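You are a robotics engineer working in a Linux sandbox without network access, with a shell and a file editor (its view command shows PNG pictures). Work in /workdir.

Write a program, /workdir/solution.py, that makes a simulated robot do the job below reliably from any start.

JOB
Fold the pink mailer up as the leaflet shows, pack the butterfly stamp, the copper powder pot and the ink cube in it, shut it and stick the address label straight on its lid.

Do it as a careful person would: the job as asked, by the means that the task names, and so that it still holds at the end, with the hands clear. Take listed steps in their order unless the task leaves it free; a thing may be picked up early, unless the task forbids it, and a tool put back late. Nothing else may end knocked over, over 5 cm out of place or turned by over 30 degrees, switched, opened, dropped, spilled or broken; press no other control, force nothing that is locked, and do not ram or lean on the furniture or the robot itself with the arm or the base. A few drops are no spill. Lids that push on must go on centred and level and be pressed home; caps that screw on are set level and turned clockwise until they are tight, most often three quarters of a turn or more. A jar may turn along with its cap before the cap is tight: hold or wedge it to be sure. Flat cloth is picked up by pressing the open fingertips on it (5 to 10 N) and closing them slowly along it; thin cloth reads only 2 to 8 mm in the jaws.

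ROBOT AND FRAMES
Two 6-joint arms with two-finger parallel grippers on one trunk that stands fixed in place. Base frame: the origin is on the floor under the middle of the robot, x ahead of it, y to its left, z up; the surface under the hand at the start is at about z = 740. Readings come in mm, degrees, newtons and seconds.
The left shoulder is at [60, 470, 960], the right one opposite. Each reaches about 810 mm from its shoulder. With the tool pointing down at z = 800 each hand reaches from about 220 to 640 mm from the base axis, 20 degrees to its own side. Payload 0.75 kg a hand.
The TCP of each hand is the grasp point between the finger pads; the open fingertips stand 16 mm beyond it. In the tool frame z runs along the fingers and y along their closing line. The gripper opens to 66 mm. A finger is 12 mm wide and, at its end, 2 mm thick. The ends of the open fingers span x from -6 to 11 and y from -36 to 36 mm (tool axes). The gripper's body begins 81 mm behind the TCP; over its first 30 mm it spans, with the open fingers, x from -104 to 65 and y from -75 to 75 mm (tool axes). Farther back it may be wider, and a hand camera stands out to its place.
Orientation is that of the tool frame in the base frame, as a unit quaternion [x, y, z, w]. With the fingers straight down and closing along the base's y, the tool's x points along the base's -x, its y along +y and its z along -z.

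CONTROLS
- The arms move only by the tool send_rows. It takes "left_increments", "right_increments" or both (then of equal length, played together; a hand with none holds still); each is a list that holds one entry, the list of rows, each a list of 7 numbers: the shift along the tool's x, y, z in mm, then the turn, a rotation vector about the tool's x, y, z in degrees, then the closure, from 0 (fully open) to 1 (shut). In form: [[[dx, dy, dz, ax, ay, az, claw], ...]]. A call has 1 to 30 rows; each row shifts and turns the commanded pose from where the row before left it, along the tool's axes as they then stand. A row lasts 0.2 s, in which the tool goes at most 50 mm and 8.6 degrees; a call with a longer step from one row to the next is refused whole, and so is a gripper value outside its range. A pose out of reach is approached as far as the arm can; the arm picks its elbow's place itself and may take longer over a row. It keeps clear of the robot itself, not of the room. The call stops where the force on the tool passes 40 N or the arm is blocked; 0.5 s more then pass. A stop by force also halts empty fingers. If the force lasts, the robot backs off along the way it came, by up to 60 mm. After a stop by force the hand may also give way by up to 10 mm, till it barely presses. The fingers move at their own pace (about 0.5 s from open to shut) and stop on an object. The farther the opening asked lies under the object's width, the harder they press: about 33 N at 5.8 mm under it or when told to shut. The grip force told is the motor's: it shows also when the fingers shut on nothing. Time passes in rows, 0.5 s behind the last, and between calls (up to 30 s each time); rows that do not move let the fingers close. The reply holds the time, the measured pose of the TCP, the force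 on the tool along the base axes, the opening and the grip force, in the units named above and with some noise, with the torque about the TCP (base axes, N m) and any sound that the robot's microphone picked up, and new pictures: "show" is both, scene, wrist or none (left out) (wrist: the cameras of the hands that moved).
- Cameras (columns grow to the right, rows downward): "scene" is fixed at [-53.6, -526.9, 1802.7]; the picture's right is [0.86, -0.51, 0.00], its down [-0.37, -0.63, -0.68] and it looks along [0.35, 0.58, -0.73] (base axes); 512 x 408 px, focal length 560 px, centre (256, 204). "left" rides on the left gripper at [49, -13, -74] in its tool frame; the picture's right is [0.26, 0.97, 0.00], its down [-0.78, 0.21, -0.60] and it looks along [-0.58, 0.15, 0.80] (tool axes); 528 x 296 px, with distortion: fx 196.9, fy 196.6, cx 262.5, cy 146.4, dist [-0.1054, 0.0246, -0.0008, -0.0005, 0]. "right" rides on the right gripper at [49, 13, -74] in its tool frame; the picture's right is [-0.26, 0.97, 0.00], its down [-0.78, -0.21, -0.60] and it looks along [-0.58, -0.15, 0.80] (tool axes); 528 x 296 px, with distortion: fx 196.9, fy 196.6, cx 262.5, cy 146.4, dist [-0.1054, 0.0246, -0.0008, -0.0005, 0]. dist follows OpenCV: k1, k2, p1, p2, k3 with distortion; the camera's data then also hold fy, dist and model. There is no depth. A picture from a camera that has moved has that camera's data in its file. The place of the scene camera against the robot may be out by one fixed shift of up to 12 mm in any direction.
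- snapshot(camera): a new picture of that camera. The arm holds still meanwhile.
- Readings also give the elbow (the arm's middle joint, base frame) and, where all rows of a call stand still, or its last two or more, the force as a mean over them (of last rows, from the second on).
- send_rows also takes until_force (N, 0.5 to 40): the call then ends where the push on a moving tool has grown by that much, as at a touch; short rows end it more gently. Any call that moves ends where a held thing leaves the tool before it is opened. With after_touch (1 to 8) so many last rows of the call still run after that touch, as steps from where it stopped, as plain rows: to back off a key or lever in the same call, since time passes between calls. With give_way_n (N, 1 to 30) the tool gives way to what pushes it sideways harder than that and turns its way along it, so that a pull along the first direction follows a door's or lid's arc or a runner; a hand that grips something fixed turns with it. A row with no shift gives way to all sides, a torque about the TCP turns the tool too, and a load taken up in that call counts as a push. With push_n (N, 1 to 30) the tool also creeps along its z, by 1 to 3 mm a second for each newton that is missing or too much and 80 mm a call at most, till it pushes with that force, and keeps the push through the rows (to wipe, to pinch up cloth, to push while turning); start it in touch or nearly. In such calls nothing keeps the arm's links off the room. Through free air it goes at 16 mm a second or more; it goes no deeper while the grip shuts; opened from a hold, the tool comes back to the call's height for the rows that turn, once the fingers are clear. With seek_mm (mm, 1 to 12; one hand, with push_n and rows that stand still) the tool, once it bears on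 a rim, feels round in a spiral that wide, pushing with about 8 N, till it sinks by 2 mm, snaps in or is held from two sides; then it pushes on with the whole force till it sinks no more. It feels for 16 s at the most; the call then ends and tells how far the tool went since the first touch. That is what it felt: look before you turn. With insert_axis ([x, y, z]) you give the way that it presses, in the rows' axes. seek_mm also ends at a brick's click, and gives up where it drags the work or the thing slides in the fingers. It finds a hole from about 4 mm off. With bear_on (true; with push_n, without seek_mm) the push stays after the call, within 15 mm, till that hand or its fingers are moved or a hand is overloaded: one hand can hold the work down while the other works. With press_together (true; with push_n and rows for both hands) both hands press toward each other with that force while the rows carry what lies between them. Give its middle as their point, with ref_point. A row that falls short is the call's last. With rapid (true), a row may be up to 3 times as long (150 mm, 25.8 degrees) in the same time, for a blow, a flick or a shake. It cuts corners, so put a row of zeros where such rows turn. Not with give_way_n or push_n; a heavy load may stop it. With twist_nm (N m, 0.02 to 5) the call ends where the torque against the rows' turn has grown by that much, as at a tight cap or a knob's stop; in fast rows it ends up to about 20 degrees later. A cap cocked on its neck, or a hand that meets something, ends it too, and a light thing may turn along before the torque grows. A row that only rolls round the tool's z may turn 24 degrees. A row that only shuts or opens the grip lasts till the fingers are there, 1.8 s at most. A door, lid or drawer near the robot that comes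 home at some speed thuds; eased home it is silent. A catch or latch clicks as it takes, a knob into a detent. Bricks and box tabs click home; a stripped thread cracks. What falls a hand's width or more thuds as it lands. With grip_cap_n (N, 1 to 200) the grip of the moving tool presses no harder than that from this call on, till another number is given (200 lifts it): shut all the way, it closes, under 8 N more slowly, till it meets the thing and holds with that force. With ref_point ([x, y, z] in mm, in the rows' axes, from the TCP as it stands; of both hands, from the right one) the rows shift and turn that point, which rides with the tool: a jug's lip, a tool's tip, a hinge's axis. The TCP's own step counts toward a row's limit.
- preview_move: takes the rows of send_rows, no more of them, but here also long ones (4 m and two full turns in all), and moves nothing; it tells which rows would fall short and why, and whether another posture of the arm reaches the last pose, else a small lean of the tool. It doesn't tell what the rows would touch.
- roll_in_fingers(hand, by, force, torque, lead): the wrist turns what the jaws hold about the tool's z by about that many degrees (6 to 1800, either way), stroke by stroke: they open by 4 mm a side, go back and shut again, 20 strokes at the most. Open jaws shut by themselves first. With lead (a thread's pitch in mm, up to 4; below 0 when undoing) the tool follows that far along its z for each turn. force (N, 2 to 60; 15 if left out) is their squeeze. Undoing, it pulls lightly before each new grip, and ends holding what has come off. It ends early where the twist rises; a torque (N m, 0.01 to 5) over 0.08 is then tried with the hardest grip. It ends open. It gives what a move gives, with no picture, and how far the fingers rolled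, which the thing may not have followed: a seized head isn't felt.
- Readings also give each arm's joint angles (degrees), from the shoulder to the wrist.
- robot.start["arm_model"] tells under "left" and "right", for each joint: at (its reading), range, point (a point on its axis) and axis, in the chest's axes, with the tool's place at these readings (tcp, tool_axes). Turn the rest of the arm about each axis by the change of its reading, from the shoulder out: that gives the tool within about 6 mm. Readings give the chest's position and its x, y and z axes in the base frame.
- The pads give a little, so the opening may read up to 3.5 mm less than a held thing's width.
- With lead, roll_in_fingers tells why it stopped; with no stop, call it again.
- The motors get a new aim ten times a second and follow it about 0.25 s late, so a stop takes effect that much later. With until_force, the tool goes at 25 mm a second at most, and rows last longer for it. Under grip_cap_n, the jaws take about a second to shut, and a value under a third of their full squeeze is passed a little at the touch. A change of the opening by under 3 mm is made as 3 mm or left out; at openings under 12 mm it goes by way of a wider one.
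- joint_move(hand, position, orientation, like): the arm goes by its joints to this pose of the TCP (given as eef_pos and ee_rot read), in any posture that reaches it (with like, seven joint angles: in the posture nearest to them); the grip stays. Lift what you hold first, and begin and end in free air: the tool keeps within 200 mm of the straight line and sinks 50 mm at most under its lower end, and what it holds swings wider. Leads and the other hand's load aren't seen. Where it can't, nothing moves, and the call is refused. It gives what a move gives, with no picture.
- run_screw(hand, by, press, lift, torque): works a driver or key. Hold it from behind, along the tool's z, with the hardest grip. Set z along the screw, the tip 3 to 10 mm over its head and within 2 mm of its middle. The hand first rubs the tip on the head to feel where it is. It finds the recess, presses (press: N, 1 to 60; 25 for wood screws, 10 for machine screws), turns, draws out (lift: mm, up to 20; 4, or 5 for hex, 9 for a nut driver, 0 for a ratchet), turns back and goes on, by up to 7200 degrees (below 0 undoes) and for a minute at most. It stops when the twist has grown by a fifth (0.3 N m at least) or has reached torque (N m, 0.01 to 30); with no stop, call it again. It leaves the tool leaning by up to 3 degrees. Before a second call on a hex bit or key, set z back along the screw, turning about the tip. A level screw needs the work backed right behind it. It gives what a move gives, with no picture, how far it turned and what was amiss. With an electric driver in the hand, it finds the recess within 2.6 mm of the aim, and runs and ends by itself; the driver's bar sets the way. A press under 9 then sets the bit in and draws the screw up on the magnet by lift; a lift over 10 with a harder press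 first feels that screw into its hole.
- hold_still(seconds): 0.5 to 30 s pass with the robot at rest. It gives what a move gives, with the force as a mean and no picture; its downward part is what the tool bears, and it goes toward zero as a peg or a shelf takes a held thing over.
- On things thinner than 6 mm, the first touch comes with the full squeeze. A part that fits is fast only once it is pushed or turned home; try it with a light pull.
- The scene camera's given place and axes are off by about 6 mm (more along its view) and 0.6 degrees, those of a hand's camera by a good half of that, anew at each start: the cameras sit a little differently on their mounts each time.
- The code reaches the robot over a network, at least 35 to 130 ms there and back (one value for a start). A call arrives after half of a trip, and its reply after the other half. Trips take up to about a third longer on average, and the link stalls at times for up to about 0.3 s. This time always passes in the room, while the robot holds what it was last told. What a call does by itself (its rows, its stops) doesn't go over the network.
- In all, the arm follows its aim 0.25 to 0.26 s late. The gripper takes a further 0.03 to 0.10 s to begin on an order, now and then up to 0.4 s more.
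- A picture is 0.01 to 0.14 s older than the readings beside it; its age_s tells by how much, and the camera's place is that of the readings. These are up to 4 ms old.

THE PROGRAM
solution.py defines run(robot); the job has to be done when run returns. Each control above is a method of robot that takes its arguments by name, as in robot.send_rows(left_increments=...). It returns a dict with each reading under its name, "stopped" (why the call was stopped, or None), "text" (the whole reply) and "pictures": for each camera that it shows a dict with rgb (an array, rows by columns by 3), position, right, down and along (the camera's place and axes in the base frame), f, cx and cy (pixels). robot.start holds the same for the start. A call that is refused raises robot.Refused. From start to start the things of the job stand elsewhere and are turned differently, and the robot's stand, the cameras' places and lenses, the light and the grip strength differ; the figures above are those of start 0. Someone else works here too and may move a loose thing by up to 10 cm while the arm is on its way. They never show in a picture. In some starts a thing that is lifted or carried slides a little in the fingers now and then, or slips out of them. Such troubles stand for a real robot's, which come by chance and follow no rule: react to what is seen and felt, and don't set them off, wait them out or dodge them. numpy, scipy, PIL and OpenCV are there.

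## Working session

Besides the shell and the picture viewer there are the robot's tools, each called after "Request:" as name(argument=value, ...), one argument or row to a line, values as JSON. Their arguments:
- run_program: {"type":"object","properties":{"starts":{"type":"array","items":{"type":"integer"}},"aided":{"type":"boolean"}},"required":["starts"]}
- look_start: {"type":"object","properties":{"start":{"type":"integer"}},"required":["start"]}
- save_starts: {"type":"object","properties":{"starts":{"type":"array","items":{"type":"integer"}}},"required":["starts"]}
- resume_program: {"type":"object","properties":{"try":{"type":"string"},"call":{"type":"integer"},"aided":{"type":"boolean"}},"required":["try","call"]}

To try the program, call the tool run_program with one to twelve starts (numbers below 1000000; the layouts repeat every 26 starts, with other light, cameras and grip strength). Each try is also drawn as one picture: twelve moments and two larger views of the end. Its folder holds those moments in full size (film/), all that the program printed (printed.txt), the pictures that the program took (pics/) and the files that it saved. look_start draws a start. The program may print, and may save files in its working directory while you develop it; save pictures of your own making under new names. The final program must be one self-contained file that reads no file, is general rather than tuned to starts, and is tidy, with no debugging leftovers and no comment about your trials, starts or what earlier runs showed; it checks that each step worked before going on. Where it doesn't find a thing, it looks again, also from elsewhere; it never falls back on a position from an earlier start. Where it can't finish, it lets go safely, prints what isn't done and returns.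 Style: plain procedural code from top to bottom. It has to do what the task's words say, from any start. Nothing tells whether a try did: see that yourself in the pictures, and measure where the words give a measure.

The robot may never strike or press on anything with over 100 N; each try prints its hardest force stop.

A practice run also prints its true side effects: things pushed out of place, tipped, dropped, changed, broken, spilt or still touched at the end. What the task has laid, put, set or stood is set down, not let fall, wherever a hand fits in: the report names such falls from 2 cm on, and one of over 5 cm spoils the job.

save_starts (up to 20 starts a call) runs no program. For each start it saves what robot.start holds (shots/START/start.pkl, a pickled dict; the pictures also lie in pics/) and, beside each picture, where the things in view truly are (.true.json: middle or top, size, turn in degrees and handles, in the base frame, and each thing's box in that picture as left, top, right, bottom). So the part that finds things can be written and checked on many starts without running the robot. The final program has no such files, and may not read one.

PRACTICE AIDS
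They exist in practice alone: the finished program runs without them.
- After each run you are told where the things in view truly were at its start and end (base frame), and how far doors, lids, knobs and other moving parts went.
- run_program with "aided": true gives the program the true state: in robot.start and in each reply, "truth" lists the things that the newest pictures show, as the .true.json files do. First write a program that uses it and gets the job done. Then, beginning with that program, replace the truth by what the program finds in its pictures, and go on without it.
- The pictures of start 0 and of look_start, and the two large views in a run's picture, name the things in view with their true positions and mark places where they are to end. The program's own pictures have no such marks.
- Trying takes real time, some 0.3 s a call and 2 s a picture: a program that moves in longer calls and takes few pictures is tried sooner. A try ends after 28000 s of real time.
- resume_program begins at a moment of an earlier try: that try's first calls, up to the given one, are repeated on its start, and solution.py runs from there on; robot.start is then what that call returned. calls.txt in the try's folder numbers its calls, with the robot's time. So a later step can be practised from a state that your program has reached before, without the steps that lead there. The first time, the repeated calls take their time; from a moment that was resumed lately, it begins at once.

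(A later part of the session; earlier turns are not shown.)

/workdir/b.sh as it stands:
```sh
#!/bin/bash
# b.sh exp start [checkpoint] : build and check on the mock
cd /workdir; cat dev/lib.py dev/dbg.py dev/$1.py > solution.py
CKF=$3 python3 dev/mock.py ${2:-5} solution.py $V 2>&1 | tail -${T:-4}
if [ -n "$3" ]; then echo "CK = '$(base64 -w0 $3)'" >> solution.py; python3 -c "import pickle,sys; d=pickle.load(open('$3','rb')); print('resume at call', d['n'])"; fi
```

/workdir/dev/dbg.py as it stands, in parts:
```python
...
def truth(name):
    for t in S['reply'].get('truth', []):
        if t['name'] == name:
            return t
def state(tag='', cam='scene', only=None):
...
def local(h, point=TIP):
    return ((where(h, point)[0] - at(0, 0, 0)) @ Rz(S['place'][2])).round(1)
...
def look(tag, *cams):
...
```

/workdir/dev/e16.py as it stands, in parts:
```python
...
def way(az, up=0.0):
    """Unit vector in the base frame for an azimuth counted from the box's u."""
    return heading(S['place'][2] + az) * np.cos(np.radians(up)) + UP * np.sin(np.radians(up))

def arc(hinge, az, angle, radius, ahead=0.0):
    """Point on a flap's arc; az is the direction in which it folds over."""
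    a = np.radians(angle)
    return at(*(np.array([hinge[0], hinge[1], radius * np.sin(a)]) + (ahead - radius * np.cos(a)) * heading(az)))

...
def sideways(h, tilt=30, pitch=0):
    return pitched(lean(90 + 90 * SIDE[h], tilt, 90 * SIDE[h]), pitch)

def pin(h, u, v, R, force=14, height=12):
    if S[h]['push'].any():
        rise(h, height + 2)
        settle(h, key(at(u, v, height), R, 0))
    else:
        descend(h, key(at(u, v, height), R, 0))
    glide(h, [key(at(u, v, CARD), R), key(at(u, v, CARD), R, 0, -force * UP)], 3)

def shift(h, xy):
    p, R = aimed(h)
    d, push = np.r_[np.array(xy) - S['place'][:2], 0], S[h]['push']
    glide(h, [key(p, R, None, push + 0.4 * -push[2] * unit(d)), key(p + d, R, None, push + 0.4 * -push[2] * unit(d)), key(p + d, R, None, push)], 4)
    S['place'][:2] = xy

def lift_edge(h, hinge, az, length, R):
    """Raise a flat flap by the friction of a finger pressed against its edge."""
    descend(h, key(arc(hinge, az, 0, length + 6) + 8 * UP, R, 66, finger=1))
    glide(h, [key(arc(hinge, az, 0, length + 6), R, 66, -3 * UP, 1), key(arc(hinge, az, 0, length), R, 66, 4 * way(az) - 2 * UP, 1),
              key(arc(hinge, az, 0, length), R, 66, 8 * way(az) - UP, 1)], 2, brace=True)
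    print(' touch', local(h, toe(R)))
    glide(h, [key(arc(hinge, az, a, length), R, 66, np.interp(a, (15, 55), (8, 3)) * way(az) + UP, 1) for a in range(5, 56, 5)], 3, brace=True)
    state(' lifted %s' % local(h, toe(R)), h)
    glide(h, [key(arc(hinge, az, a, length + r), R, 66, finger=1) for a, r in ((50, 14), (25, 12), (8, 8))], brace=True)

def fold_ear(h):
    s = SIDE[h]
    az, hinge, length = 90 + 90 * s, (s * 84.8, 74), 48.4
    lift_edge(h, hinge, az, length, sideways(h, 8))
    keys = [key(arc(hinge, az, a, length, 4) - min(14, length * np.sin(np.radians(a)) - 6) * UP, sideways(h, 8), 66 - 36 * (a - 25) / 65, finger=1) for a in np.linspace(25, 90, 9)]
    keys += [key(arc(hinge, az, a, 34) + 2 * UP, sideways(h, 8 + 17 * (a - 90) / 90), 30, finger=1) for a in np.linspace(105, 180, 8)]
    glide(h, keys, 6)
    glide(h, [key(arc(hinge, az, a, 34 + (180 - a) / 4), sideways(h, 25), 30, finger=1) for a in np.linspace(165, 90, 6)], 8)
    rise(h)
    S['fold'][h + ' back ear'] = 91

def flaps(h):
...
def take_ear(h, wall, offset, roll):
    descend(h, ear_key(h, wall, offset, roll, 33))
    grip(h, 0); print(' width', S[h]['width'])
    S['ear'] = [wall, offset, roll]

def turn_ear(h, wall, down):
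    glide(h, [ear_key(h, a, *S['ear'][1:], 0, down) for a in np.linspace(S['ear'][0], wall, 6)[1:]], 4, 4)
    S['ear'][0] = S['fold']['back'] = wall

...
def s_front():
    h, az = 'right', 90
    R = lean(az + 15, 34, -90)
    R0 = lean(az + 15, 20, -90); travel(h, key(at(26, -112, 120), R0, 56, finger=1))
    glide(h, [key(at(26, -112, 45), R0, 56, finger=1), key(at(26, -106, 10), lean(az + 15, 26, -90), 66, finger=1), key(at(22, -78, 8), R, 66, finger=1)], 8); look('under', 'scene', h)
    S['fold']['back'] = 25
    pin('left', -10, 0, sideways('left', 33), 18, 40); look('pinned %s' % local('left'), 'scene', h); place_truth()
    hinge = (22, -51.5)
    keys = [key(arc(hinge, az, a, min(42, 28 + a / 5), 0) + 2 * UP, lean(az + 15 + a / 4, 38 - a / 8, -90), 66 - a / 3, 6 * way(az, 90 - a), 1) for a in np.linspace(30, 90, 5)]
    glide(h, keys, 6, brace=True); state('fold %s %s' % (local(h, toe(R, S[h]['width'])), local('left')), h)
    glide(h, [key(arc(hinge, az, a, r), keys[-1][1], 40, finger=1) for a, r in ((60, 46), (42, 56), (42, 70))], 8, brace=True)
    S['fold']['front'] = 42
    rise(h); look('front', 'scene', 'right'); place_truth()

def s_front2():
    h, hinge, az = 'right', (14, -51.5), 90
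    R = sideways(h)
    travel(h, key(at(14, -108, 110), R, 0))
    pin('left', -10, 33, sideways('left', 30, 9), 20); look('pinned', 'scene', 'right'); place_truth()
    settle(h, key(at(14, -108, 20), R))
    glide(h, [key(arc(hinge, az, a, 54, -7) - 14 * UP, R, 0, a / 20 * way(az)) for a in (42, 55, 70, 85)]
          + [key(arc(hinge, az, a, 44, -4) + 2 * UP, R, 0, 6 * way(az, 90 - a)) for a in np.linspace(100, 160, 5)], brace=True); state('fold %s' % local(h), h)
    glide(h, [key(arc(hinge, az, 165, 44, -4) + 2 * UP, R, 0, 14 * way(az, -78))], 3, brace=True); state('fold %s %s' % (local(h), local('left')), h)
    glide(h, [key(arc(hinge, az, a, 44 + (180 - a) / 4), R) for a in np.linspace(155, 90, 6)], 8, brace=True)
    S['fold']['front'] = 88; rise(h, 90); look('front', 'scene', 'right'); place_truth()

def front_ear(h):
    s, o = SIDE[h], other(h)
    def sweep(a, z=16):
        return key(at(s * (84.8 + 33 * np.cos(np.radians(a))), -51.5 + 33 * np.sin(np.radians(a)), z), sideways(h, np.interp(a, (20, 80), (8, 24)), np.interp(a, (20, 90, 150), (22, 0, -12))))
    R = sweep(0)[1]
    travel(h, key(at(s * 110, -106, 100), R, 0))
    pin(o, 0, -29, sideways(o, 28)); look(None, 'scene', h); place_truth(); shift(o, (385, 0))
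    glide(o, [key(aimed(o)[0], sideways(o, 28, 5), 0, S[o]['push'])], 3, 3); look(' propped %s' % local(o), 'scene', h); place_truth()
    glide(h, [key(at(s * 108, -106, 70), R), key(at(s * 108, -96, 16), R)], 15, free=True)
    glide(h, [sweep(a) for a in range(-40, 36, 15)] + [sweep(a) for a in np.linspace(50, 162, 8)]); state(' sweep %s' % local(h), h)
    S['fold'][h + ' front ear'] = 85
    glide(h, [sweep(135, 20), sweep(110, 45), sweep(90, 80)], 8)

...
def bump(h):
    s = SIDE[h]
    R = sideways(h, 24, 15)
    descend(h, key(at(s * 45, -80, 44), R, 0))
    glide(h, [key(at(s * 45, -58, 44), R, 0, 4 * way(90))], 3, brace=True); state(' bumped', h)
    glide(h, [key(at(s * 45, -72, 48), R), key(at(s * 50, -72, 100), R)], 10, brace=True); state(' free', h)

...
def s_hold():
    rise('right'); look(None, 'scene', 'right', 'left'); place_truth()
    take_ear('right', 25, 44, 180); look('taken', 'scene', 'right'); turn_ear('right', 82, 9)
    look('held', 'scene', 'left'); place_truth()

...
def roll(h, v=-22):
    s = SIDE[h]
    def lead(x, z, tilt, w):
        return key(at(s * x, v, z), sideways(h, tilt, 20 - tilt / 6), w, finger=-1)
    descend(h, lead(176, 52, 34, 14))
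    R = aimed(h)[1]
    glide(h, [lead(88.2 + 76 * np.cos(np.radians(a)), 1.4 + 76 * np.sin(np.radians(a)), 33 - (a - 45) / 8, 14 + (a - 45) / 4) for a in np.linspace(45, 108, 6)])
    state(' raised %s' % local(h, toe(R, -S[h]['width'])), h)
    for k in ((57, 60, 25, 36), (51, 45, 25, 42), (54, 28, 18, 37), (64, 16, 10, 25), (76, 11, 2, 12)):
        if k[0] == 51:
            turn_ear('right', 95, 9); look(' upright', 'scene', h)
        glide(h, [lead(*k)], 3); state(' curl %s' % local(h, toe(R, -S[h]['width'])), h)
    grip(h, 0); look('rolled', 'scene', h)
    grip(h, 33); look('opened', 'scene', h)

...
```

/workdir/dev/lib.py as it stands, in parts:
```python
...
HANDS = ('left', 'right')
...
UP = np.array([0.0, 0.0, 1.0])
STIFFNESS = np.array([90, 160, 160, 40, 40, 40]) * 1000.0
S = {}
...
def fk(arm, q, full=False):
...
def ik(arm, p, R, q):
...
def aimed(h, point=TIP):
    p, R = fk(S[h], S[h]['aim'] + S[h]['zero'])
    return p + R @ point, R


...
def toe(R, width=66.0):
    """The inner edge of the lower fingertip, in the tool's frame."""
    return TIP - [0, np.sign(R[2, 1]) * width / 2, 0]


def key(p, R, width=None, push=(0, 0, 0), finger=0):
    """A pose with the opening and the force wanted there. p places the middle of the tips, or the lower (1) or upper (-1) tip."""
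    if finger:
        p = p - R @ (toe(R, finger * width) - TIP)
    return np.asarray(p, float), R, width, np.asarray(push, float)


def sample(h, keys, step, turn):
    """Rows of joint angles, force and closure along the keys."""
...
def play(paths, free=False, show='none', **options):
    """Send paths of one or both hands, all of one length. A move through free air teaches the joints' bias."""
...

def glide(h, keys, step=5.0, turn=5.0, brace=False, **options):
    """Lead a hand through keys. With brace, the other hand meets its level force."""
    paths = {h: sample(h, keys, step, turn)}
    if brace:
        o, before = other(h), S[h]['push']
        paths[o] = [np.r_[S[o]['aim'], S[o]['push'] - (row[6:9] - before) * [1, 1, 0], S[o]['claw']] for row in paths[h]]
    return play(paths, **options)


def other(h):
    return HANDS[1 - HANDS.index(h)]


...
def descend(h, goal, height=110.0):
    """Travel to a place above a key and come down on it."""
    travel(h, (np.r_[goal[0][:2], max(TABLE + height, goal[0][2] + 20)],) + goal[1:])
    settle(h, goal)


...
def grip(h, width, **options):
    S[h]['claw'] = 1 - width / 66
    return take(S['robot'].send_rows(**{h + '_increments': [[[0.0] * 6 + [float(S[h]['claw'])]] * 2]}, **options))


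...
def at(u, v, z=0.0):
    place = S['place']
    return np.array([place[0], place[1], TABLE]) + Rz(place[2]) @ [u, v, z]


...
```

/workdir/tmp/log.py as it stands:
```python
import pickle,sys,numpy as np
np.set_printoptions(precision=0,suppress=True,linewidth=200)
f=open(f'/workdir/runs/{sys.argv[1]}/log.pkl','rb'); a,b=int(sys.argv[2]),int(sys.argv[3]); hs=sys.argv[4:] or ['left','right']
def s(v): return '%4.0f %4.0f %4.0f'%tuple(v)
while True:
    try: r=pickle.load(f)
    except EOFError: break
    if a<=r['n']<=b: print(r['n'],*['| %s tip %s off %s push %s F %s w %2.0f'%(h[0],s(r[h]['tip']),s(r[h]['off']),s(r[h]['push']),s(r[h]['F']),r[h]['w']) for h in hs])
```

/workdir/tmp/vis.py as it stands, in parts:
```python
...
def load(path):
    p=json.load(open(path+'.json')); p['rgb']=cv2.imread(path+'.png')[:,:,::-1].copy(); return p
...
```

```bash
cd /workdir && head -12 runs/044_start5/printed.txt; python3 tmp/log.py 044_start5 3 30; python3 tmp/log.py 044_start5 104 112; cat > tmp/stiff2.py <<'E'
import pickle,sys,numpy as np
exec(open('/workdir/dev/lib.py').read())
np.set_printoptions(precision=2,suppress=True,linewidth=200)
s=pickle.load(open('/workdir/runs/044_start5/ck_s_left.pkl','rb'))['S']
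f=open(f'/workdir/runs/{sys.argv[1]}/log.pkl','rb'); X,Y=[],[]
while True:
    try: r=pickle.load(f)
    except EOFError: break
    for h in HANDS:
        a=s[h]; d=r[h]
        qc,_=ik(a,*d['cmd'],d['q']); p,R,P,A=fk(a,d['q'],True)
        X.append(np.degrees(d['q']-qc)); Y.append(np.cross(A,p-P)@np.array(d['F'])/1000+A@np.array(d['M']))
X,Y=np.array(X),np.array(Y); k=np.abs(X).max(1)<8; X,Y=X[k],Y[k]; print(len(X))
for j in range(6):
    M=np.c_[X[:,j],np.ones(len(X))]; c=np.linalg.lstsq(M,Y[:,j],rcond=None)[0]
    print(j,'Nm/rad',(c[0]*57.3).round(1),'offset',c[1].round(2),'res',np.std(Y[:,j]-M@c).round(2),'sd',Y[:,j].std().round(2),'range deg',X[:,j].min().round(2),X[:,j].max().round(2))
E
python3 tmp/stiff2.py 044_start5
```

```text
== s_known done, call 2
[16s] pinned [389.0, 17.0, 741.0] y-90.0 t0
 touch [118.3  72.6   4.4]
[29s]  lifted [102.7  71.6  43.7] [381.0, 32.0, 741.0] y-88.0 t0 Rbe=3
[51s] back ear [385.0, 38.0, 741.0] y-88.0 t0 Rbe=4
 touch [185.6 -17.2   4.6]
[64s]  lifted [171.3 -18.4  42.6] [383.0, 55.0, 741.0] y-88.0 t0 Rin=1 Rtop=1 Rbe=4
[71s] side [382.0, 57.0, 741.0] y-88.0 t0 Rin=1 Rtop=1 Rbe=4
== s_right done, call 33
[86s] pinned [385.0, 59.0, 741.0] y-87.0 t0 Rbe=4 Rtop=1 Rin=1
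 touch [-118.7   75.8    5.1]
[98s]  lifted [-101.    73.2   43.7] [379.0, 45.0, 741.0] y-90.0 t0 Lbe=5 Rbe=4 Rtop=1
3 | l tip  -35   40  106 off   -2    1   -4 push    0    0    0 F  -11   10   -0 w  0 | r tip  415  -94  207 off   -1    2   -1 push    0    0    0 F    7    1   -0 w 66
4 | l tip  -36   41   10 off   -1    2   -2 push    0    0    0 F   -3    2    4 w  0 | r tip  415  -94  207 off   -2    2   -1 push    0    0    0 F    6    1    0 w 66
5 | l tip  -34   42   11 off   -0    0   -1 push    0    0    0 F   -2    2   -1 w  0 | r tip  415  -94  207 off   -2    2   -1 push    0    0    0 F    6    1   -1 w 66
6 | l tip  -33   44    5 off    1   -1    3 push    0    0  -14 F    8   -8   24 w  0 | r tip  415  -94  207 off   -2    2   -1 push    0    0    0 F    6    1   -0 w 66
8 | l tip  -33   43    5 off    1   -1    3 push    0    0  -14 F    8   -6   24 w  0 | r tip  101   69  109 off   -5    5   -1 push    0    0    0 F  -12  -11   -0 w 66
9 | l tip  -33   43    5 off    1   -1    3 push    0    0  -14 F    7   -5   24 w  0 | r tip  106   74   12 off    0    1   -1 push    0    0    0 F    2    1    3 w 66
10 | l tip  -24   36    6 off   -6  -10    3 push    0   -8  -14 F    4    4    8 w  0 | r tip   86   72   10 off   -2   15    5 push   -0    8   -1 F   -3  -10   -3 w 66
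11 | l tip  -22   33    5 off   -9  -11    3 push    0   -3  -14 F    1   -6   20 w  0 | r tip   70   71   49 off   -3   10    5 push   -0    3    1 F  -13  -12    1 w 66
13 | l tip  -24   33    5 off   -9  -10    3 push    0    0  -14 F    3  -12   23 w  0 | r tip  108   74   13 off   -0   -0    1 push    0    0    0 F    3    2    4 w 66
14 | l tip  -26   33    5 off   -9   -8    2 push    0    0  -14 F    0   -9   24 w  0 | r tip   38   75   11 off    1   -1    3 push    0    0    0 F    3    1   14 w 30
15 | l tip  -26   33    5 off   -9   -8    3 push    0    0  -14 F    2   -9   23 w  0 | r tip   73   73   58 off   -1   -2   -4 push    0    0    0 F   13   10   -4 w 30
16 | l tip  -26   33    5 off   -9   -8    3 push    0    0  -14 F    1   -9   23 w  0 | r tip   73   73  105 off   -1   -2   -5 push    0    0    0 F   -1    0   -6 w 30
17 | l tip  -34   41   11 off   -1    1   -3 push    0    0    0 F    0   -1   -6 w  0 | r tip   73   74  107 off    1   -0    1 push    0    0    0 F    1    1   -6 w 30
18 | l tip  -35  -18   13 off    0   -1    1 push    0    0    0 F    9   -9   -5 w  0 | r tip   73   75  108 off    1    0    2 push    0    0    0 F    2    2   -4 w 30
19 | l tip  -36  -17   13 off    1   -0    1 push    0    0    0 F    5   -6   -2 w  0 | r tip   73   75  109 off    2    0    2 push    0    0    0 F    1    2   -4 w 30
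20 | l tip  -37  -17    5 off    1    1    2 push    0    0  -14 F   10  -12   22 w  0 | r tip   73   75  110 off    2    0    4 push    0    0    0 F    4    2   -5 w 30
23 | l tip  -16  -13    5 off    1    1    2 push    0    0  -14 F   11  -12   24 w  0 | r tip  174  -17  112 off    1    0    2 push    0    0    0 F   10    8   -4 w 66
24 | l tip  -17  -13    5 off    1    1    2 push    0    0  -14 F   10  -11   22 w  0 | r tip  172  -19   15 off   -1    1    2 push    0    0    0 F   -2   -2    4 w 66
25 | l tip  -17  -13    5 off    1    1    2 push    0    0  -14 F    9  -11   22 w  0 | r tip  171  -16   15 off    2    2    3 push    0    0    0 F   -8   -7    3 w 66
26 | l tip  -17  -13    5 off    1    1    2 push    0    0  -14 F    9  -10   22 w  0 | r tip  174  -17   12 off    1   -1   -0 push    0    0    0 F    1    2    2 w 66
27 | l tip  -10  -19    5 off   -5   -6    3 push    0   -8  -14 F   -3    9    7 w  0 | r tip  153  -17   10 off    0   15    6 push   -0    8   -1 F   -2   -6   -2 w 66
28 | l tip   -8  -22    5 off   -8   -8    2 push    0   -3  -14 F    7  -14   20 w  0 | r tip  139  -18   48 off   -1    7    0 push   -0    3    1 F   -6   -7    0 w 66
30 | l tip  -10  -22    5 off   -8   -5    2 push    0    0  -14 F    0  -10   21 w  0 | r tip  175  -16   13 off    1    0   -0 push    0    0    0 F    2    2    4 w 66
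104 | l tip   -8   33   15 off    0   -2    3 push    0    0    0 F   -4    7    4 w  0 | r tip   15 -108  111 off    0   -1    1 push    0    0    0 F    4    8   -3 w  0
105 | l tip  -10   34   13 off    1    0    1 push    0    0    0 F   -6    6    3 w  0 | r tip   15 -108  111 off    0   -1    1 push    0    0    0 F    4    8   -4 w  0
106 | l tip   -9   33    6 off    0   -1    3 push    0    0  -20 F   13  -14   30 w  0 | r tip   15 -108  111 off    1   -1    1 push    0    0    0 F    3    7   -4 w  0
109 | l tip   -8   33    6 off    0   -1    3 push    0    0  -20 F   12  -13   30 w  0 | r tip   13 -105   25 off    3    1    5 push    0    0    0 F   -4   -7    5 w  0
110 | l tip   -8   33    6 off    0   -1    3 push    0    0  -20 F   12  -13   30 w  0 | r tip   13 -108   21 off    0    1    1 push    0    0    0 F   -4   -6    3 w  0
111 | l tip   -8   33    6 off   -0   -1    3 push    0    0  -20 F   12  -12   30 w  0 | r tip   14 -109   19 off   -1    0   -1 push    0    0    0 F    2    4    0 w  0
112 | l tip   -6   31    9 off   -2   -3    6 push   -2    0  -20 F   -0   -1    2 w  0 | r tip   14  -83   29 off  -69    1   12 push    2   -0   -6 F    4    4   -0 w  0
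163
0 Nm/rad 136.6 offset 0.04 res 0.52 sd 1.23 range deg -2.05 1.38
1 Nm/rad 188.8 offset -1.89 res 2.72 sd 7.06 range deg -4.87 2.66
2 Nm/rad 315.2 offset -0.34 res 1.91 sd 5.21 range deg -2.78 0.86
3 Nm/rad 50.9 offset 0.1 res 0.52 sd 0.84 range deg -1.28 2.21
4 Nm/rad 105.9 offset -0.66 res 1.49 sd 1.78 range deg -1.67 1.16
5 Nm/rad 2.1 offset 0.01 res 0.05 sd 0.05 range deg -0.7 1.36
```

```bash
cd /workdir
python3 - <<'E'
import re
s=open('dev/lib.py').read()
s=s.replace("np.array([90, 160, 160, 40, 40, 40])","np.array([137, 210, 315, 51, 106, 20])")
a=s.index("def glide(h, keys"); b=s.index("def other(h):")
s=s[:a]+'''def glide(h, keys, step=5.0, turn=5.0, **options):
    return play({h: sample(h, keys, step, turn)}, **options)


'''+s[b:]
open('dev/lib.py','w').write(s)
s=open('dev/e16.py').read()
s=s.replace(", brace=True","")
a=s.index("def shift(h, xy):"); b=s.index("def fold_ear(h):")
s=s[:a]+'''def shift(h, xy):
    p, R = aimed(h)
    glide(h, [key(p + np.r_[np.array(xy) - S['place'][:2], 0], R, None, S[h]['push'])], 4)
    S['place'][:2] = xy

def lift_edge(h, hinge, az, length, R):
    """Raise a flat flap by the friction of a finger pressed against its edge."""
    descend(h, key(arc(hinge, az, 0, length + 6) + 8 * UP, R, 66, finger=1))
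    glide(h, [key(arc(hinge, az, 0, length + 6) - 2.5 * UP, R, 66, finger=1), key(arc(hinge, az, 0, length) - 2 * UP, R, 66, finger=1),
              key(arc(hinge, az, 0, length, 12), R, 66, finger=1)], 2)
    print(' touch', local(h, toe(R)), S['reply'][h + '_wrist_force'])
    glide(h, [key(arc(hinge, az, a, length, 12), R, 66, finger=1) for a in range(5, 56, 5)], 3)
    state(' lifted %s' % local(h, toe(R)), h)
    glide(h, [key(arc(hinge, az, a, length + r), R, 66, finger=1) for a, r in ((50, 14), (25, 12), (8, 8))])

'''+s[b:]
s=s.replace("force=14, height=12","force=17, height=12").replace("sideways('left', 33), 18, 40)","sideways('left', 33), 20, 40)")
s=s.replace("66 - a / 3, 6 * way(az, 90 - a), 1) for a in np.linspace(30, 90, 5)]","66 - a / 3, finger=1) for a in np.linspace(30, 102, 6)]")
s=s.replace(", R, 0, a / 20 * way(az)) for a in",", R) for a in").replace("R, 0, 6 * way(az, 90 - a)) for a in np.linspace(100, 160, 5)]","R) for a in np.linspace(100, 180, 7)]")
s=s.replace("key(arc(hinge, az, 165, 44, -4) + 2 * UP, R, 0, 14 * way(az, -78))","key(arc(hinge, az, 180, 44, -4) + 2 * UP, R, 0, -8 * UP)").replace("np.linspace(155, 90, 6)","np.linspace(165, 90, 6)")
s=s.replace("key(at(s * 45, -58, 44), R, 0, 4 * way(90))","key(at(s * 45, -54, 44), R)")
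s=s.replace("turn_ear('right', 82, 9)","turn_ear('right', 82, 11)").replace("turn_ear('right', 95, 9)","turn_ear('right', 95, 11)")
s=s.replace("grip(h, 0); print(' width', S[h]['width'])","grip(h, 0); assert 'MOCK' in globals() or S[h]['width'] > 1")
s=s.replace("S['fold']['front'] = 42\n","S['fold']['front'] = 42; expect('front wall', 25)\n").replace("S['fold'][h + ' back ear'] = 91\n","S['fold'][h + ' back ear'] = 91; expect(h + ' back ear', 80)\n")
s=s.replace("S['fold'][h + ' front ear'] = 85\n","S['fold'][h + ' front ear'] = 85; expect(h + ' front ear', 80)\n")
open('dev/e16.py','w').write(s)
open('dev/dbg.py','a').write('''
def expect(name, least):
    t = truth('pink mailer ' + name)
    if 'MOCK' in globals():
        return
    if t is None or t['now'] < least:
        look(None, 'scene', 'left', 'right')
        t = truth('pink mailer ' + name)
    if t is not None and t['now'] < least:
        raise SystemExit('%s is at %s' % (name, t['now']))
''')
E
T=70 ./b.sh e16 5 | grep "other\|calls\|Error\|Failed" | cut -c1-150
```

```text
CLOSE 71 right {'other': 8} ['s_front2']
CLOSE 72 right {'other': 2} ['s_front2']
CLOSE 73 right {'other': 7} ['s_front2']
calls 126 pics 81 t 353
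```

Request:
run_program(
  starts=[5],
  aided=true,
)

```text
start 5: the program ran to its end; ended at 399 s after 228 calls; force stops 0; side effects: kit box right back ear is still touched; kit box left inner is still touched; kit box front is still touched; picture: runs/045_start5/film.png
truly, at the start (base frame, mm): pink mailer middle [389.0, 17.0, 741.0], turned -90.0 degrees; butterfly stamp middle [602.0, 315.0, 752.0], turned -46.0 degrees; pink mailer inside top [393.0, 17.0, 743.0], turned -90.0 degrees; copper powder pot middle [434.0, 269.0, 758.0], turned 44.0 degrees; ink cube middle [339.0, 267.0, 750.0], turned 86.0 degrees; address label middle [443.0, -284.0, 815.0], turned -119.0 degrees; pink mailer left inner wall middle [388.0, 190.0, 741.0], turned to 0.0 degrees (shut 90.0, open 0.0); pink mailer left wall top middle [388.0, 161.0, 741.0], turned to -0.0 degrees (shut 90.0, open 0.0); pink mailer left outer wall middle [388.0, 132.0, 741.0], turned to -0.0 degrees (shut 90.0, open 0.0); pink mailer left back ear middle [465.0, 124.0, 741.0], turned to 0.0 degrees (shut 90.0, open 0.0); pink mailer left front ear middle [312.0, 123.0, 741.0], turned to -0.0 degrees (shut 90.0, open 0.0); pink mailer front wall middle [311.0, 16.0, 741.0], turned to 0.0 degrees (shut 90.0, open 0.0); pink mailer right front ear middle [313.0, -91.0, 741.0], turned to -0.0 degrees (shut 90.0, open 0.0); pink mailer left lid wing middle [543.0, 114.0, 741.0], turned to 0.0 degrees (shut 90.0, open 0.0); pink mailer right outer wall middle [390.0, -98.0, 741.0], turned to -0.0 degrees (shut 90.0, open 0.0); pink mailer right wall top middle [390.0, -128.0, 741.0], turned to -0.0 degrees (shut 90.0, open 0.0)
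truly, at the end (base frame, mm): pink mailer middle [367.0, -19.0, 742.0], turned -85.0 degrees; butterfly stamp middle [602.0, 315.0, 752.0], turned -46.0 degrees; copper powder pot middle [434.0, 269.0, 758.0], turned 44.0 degrees; ink cube middle [339.0, 267.0, 750.0], turned 86.0 degrees; address label middle [443.0, -284.0, 815.0], turned -119.0 degrees; pink mailer left front ear middle [327.0, 63.0, 770.0], turned to 89.5 degrees (shut 90.0, open 0.0); pink mailer right back ear middle [410.0, -101.0, 772.0], turned to 89.2 degrees (shut 90.0, open 0.0); pink mailer left outer wall middle [359.0, 69.0, 768.0], turned to 89.8 degrees (shut 90.0, open 0.0); pink mailer left inner wall middle [361.0, 55.0, 776.0], turned to 117.4 degrees (shut 90.0, open 0.0); pink mailer left wall top middle [359.0, 67.0, 797.0], turned to 40.1 degrees (shut 90.0, open 0.0); pink mailer right front ear middle [342.0, -108.0, 770.0], turned to 87.1 degrees (shut 90.0, open 0.0); pink mailer right outer wall middle [378.0, -134.0, 742.0], turned to 0.9 degrees (shut 90.0, open 0.0); pink mailer left back ear middle [395.0, 69.0, 771.0], turned to 89.4 degrees (shut 90.0, open 0.0); pink mailer right wall top middle [380.0, -163.0, 743.0], turned to 0.8 degrees (shut 90.0, open 0.0); pink mailer front wall middle [312.0, -24.0, 768.0], turned to 82.0 degrees (shut 90.0, open 0.0); pink mailer right inner wall middle [383.0, -190.0, 753.0], turned to 20.5 degrees (shut 90.0, open 0.0)
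truly, parts that move: pink mailer left inner wall turns from 90 (shut) to 0 (open) degrees: 0 at the start, 0 to 123.3 on the way, 117.4 at the end; pink mailer left wall top turns from 90 (shut) to 0 (open) degrees: -0 at the start, -0 to 61 on the way, 40.1 at the end; pink mailer left outer wall turns from 90 (shut) to 0 (open) degrees: -0 at the start, -0.1 to 90.8 on the way, 89.8 at the end; pink mailer left back ear turns from 90 (shut) to 0 (open) degrees: 0 at the start, 0 to 172 on the way, 89.4 at the end; pink mailer left front ear turns from 90 (shut) to 0 (open) degrees: -0 at the start, -72.9 to 168.1 on the way, 89.5 at the end; pink mailer front wall turns from 90 (shut) to 0 (open) degrees: 0 at the start, 0 to 159.7 on the way, 82 at the end; pink mailer right front ear turns from 90 (shut) to 0 (open) degrees: -0 at the start, -72.9 to 168.7 on the way, 87.1 at the end; pink mailer left lid wing turns from 90 (shut) to 0 (open) degrees: 0 at the start, 0 to 0 on the way, 0 at the end
Lin=25 Rbe=91
== s_ears done, call 158
[319s]  bumped [385.0, 1.0, 741.0] y-86.0 t0 Lfe=87 F=93 B=26 Rfe=87 Rbe=91 Lbe=89 Ltop=1 Rtop=1
[322s]  free [385.0, 1.0, 741.0] y-86.0 t0 F=88 B=26 Rfe=87 Rbe=91 Lfe=87 Lbe=89 Rtop=1
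[324s] ready [367.0, -19.0, 741.0] y-87.0 t0 F=88 B=25 Rfe=87 Lfe=87 Rbe=91 Lbe=89 Rtop=1
== s_bump done, call 174
[342s] taken [373.0, -18.0, 764.0] y-87.0 t25 Rbe=90 Lfe=87 Rfe=87 F=88 Rtop=1 B=26 Rin=20 Ltop=1
[346s] held [368.0, -18.0, 742.0] y-86.0 t0 Rbe=91 Rfe=87 Rout=1 Rtop=1 Lfe=87 Rin=20 B=56 F=88 Lbe=89
== s_hold done, call 189
[358s]  raising [-167.8  -24.2   37.8] [367.0, -19.0, 742.0] y-86.0 t0 Rbe=91 Lin=38 Rfe=87 Rout=1 Ltop=6 Lout=10 Lfe=87 Rtop=1 Rin=20
[362s]  raising [-94.5 -22.7  83.9] [367.0, -19.0, 742.0] y-86.0 t0 Rbe=90 Lin=46 Rfe=87 Rout=1 Ltop=10 Rtop=1 Lfe=87 Lout=68 Rin=20
[366s]  left [367.0, -19.0, 742.0] y-86.0 t0 Rbe=90 Rfe=87 Rout=1 Rtop=1 Lin=26 Rin=20 B=58 F=88 Ltop=1
== s_side done, call 201
[378s]  raised [-69.1 -22.9  69.2] [367.0, -19.0, 741.0] y-85.0 t0 Rbe=91 Ltop=22 Lin=52 Lfe=97 Lout=91 Rfe=87 Rout=1 Rtop=1 Lbe=92 Rin=20
[380s]  curl [-60.7 -23.   57.8] [367.0, -19.0, 741.0] y-85.0 t0 Ltop=47 Rbe=91 Lin=55 Lfe=97 Lout=91 Rfe=87 Rout=1 Lbe=94 Rtop=1 F=88
[382s]  upright [367.0, -19.0, 741.0] y-85.0 t0 Ltop=48 Rbe=90 Lin=55 Lfe=94 Lout=91 Rfe=87 Rout=1 Lbe=95 Rtop=1 Rin=20 F=88
[384s]  curl [-53.6 -23.4  42.3] [367.0, -19.0, 741.0] y-85.0 t0 Ltop=61 Lfe=90 Rbe=90 Lin=62 Lout=90 Rfe=87 Rout=1 Lbe=97 Rtop=1 F=88
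[387s]  curl [-56.4 -24.3  25.7] [367.0, -19.0, 741.0] y-85.0 t0 Lfe=90 Lin=90 Lout=90 Rbe=90 Ltop=55 Rfe=87 Rout=1 Lbe=93 Rtop=1 F=88 Rin=20
STOP stopped in row 5 (left hand): the held thing left the tool; the commanded pose is now the measured one
STOP stopped in row 1 (left hand): the held thing left the tool; the commanded pose is now the measured one
[393s]  curl [-63.2 -22.3  16. ] [368.0, -21.0, 742.0] y-85.0 t0 Lfe=89 Lin=112 Lout=89 Rbe=90 Ltop=47 Rfe=88 Rout=1 Lbe=89 Rtop=1 F=88 Rin=20
STOP stopped in row 4 (left hand): the held thing left the tool; the commanded pose is now the measured one
[397s]  curl [-74.7 -22.9  11.7] [367.0, -21.0, 742.0] y-84.0 t0 Lfe=90 Lout=90 Lin=123 Rbe=90 Ltop=51 Rout=1 Lbe=90 Rtop=1 F=87 Rin=20
[398s] rolled [368.0, -22.0, 742.0] y-84.0 t0 Lfe=90 Lout=90 Lin=123 Rbe=91 Ltop=56 Rout=1 Lbe=90 Rtop=1 F=87 Rin=20
[399s] opened [367.0, -19.0, 742.0] y-85.0 t0 Lfe=90 Rbe=89 Lout=90 Lin=117 Ltop=40 Rout=1 Lbe=89 Rtop=1 F=82 Rin=20
== s_roll done, call 228
```

```bash
cd /workdir && ls runs | tail -5 && ls dev
```

```text
041_start5
042_start5
043_start5
044_start5
045_start5
dbg.py
e1.py
e10.py
e11.py
e12.py
e13.py
e14.py
e15.py
e16.py
e2.py
e3.py
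e4.py
e5.py
e6.py
e7.py
e8.py
e9.py
kin.py
lib.py
lib_old.py
mock.py
see.py
```

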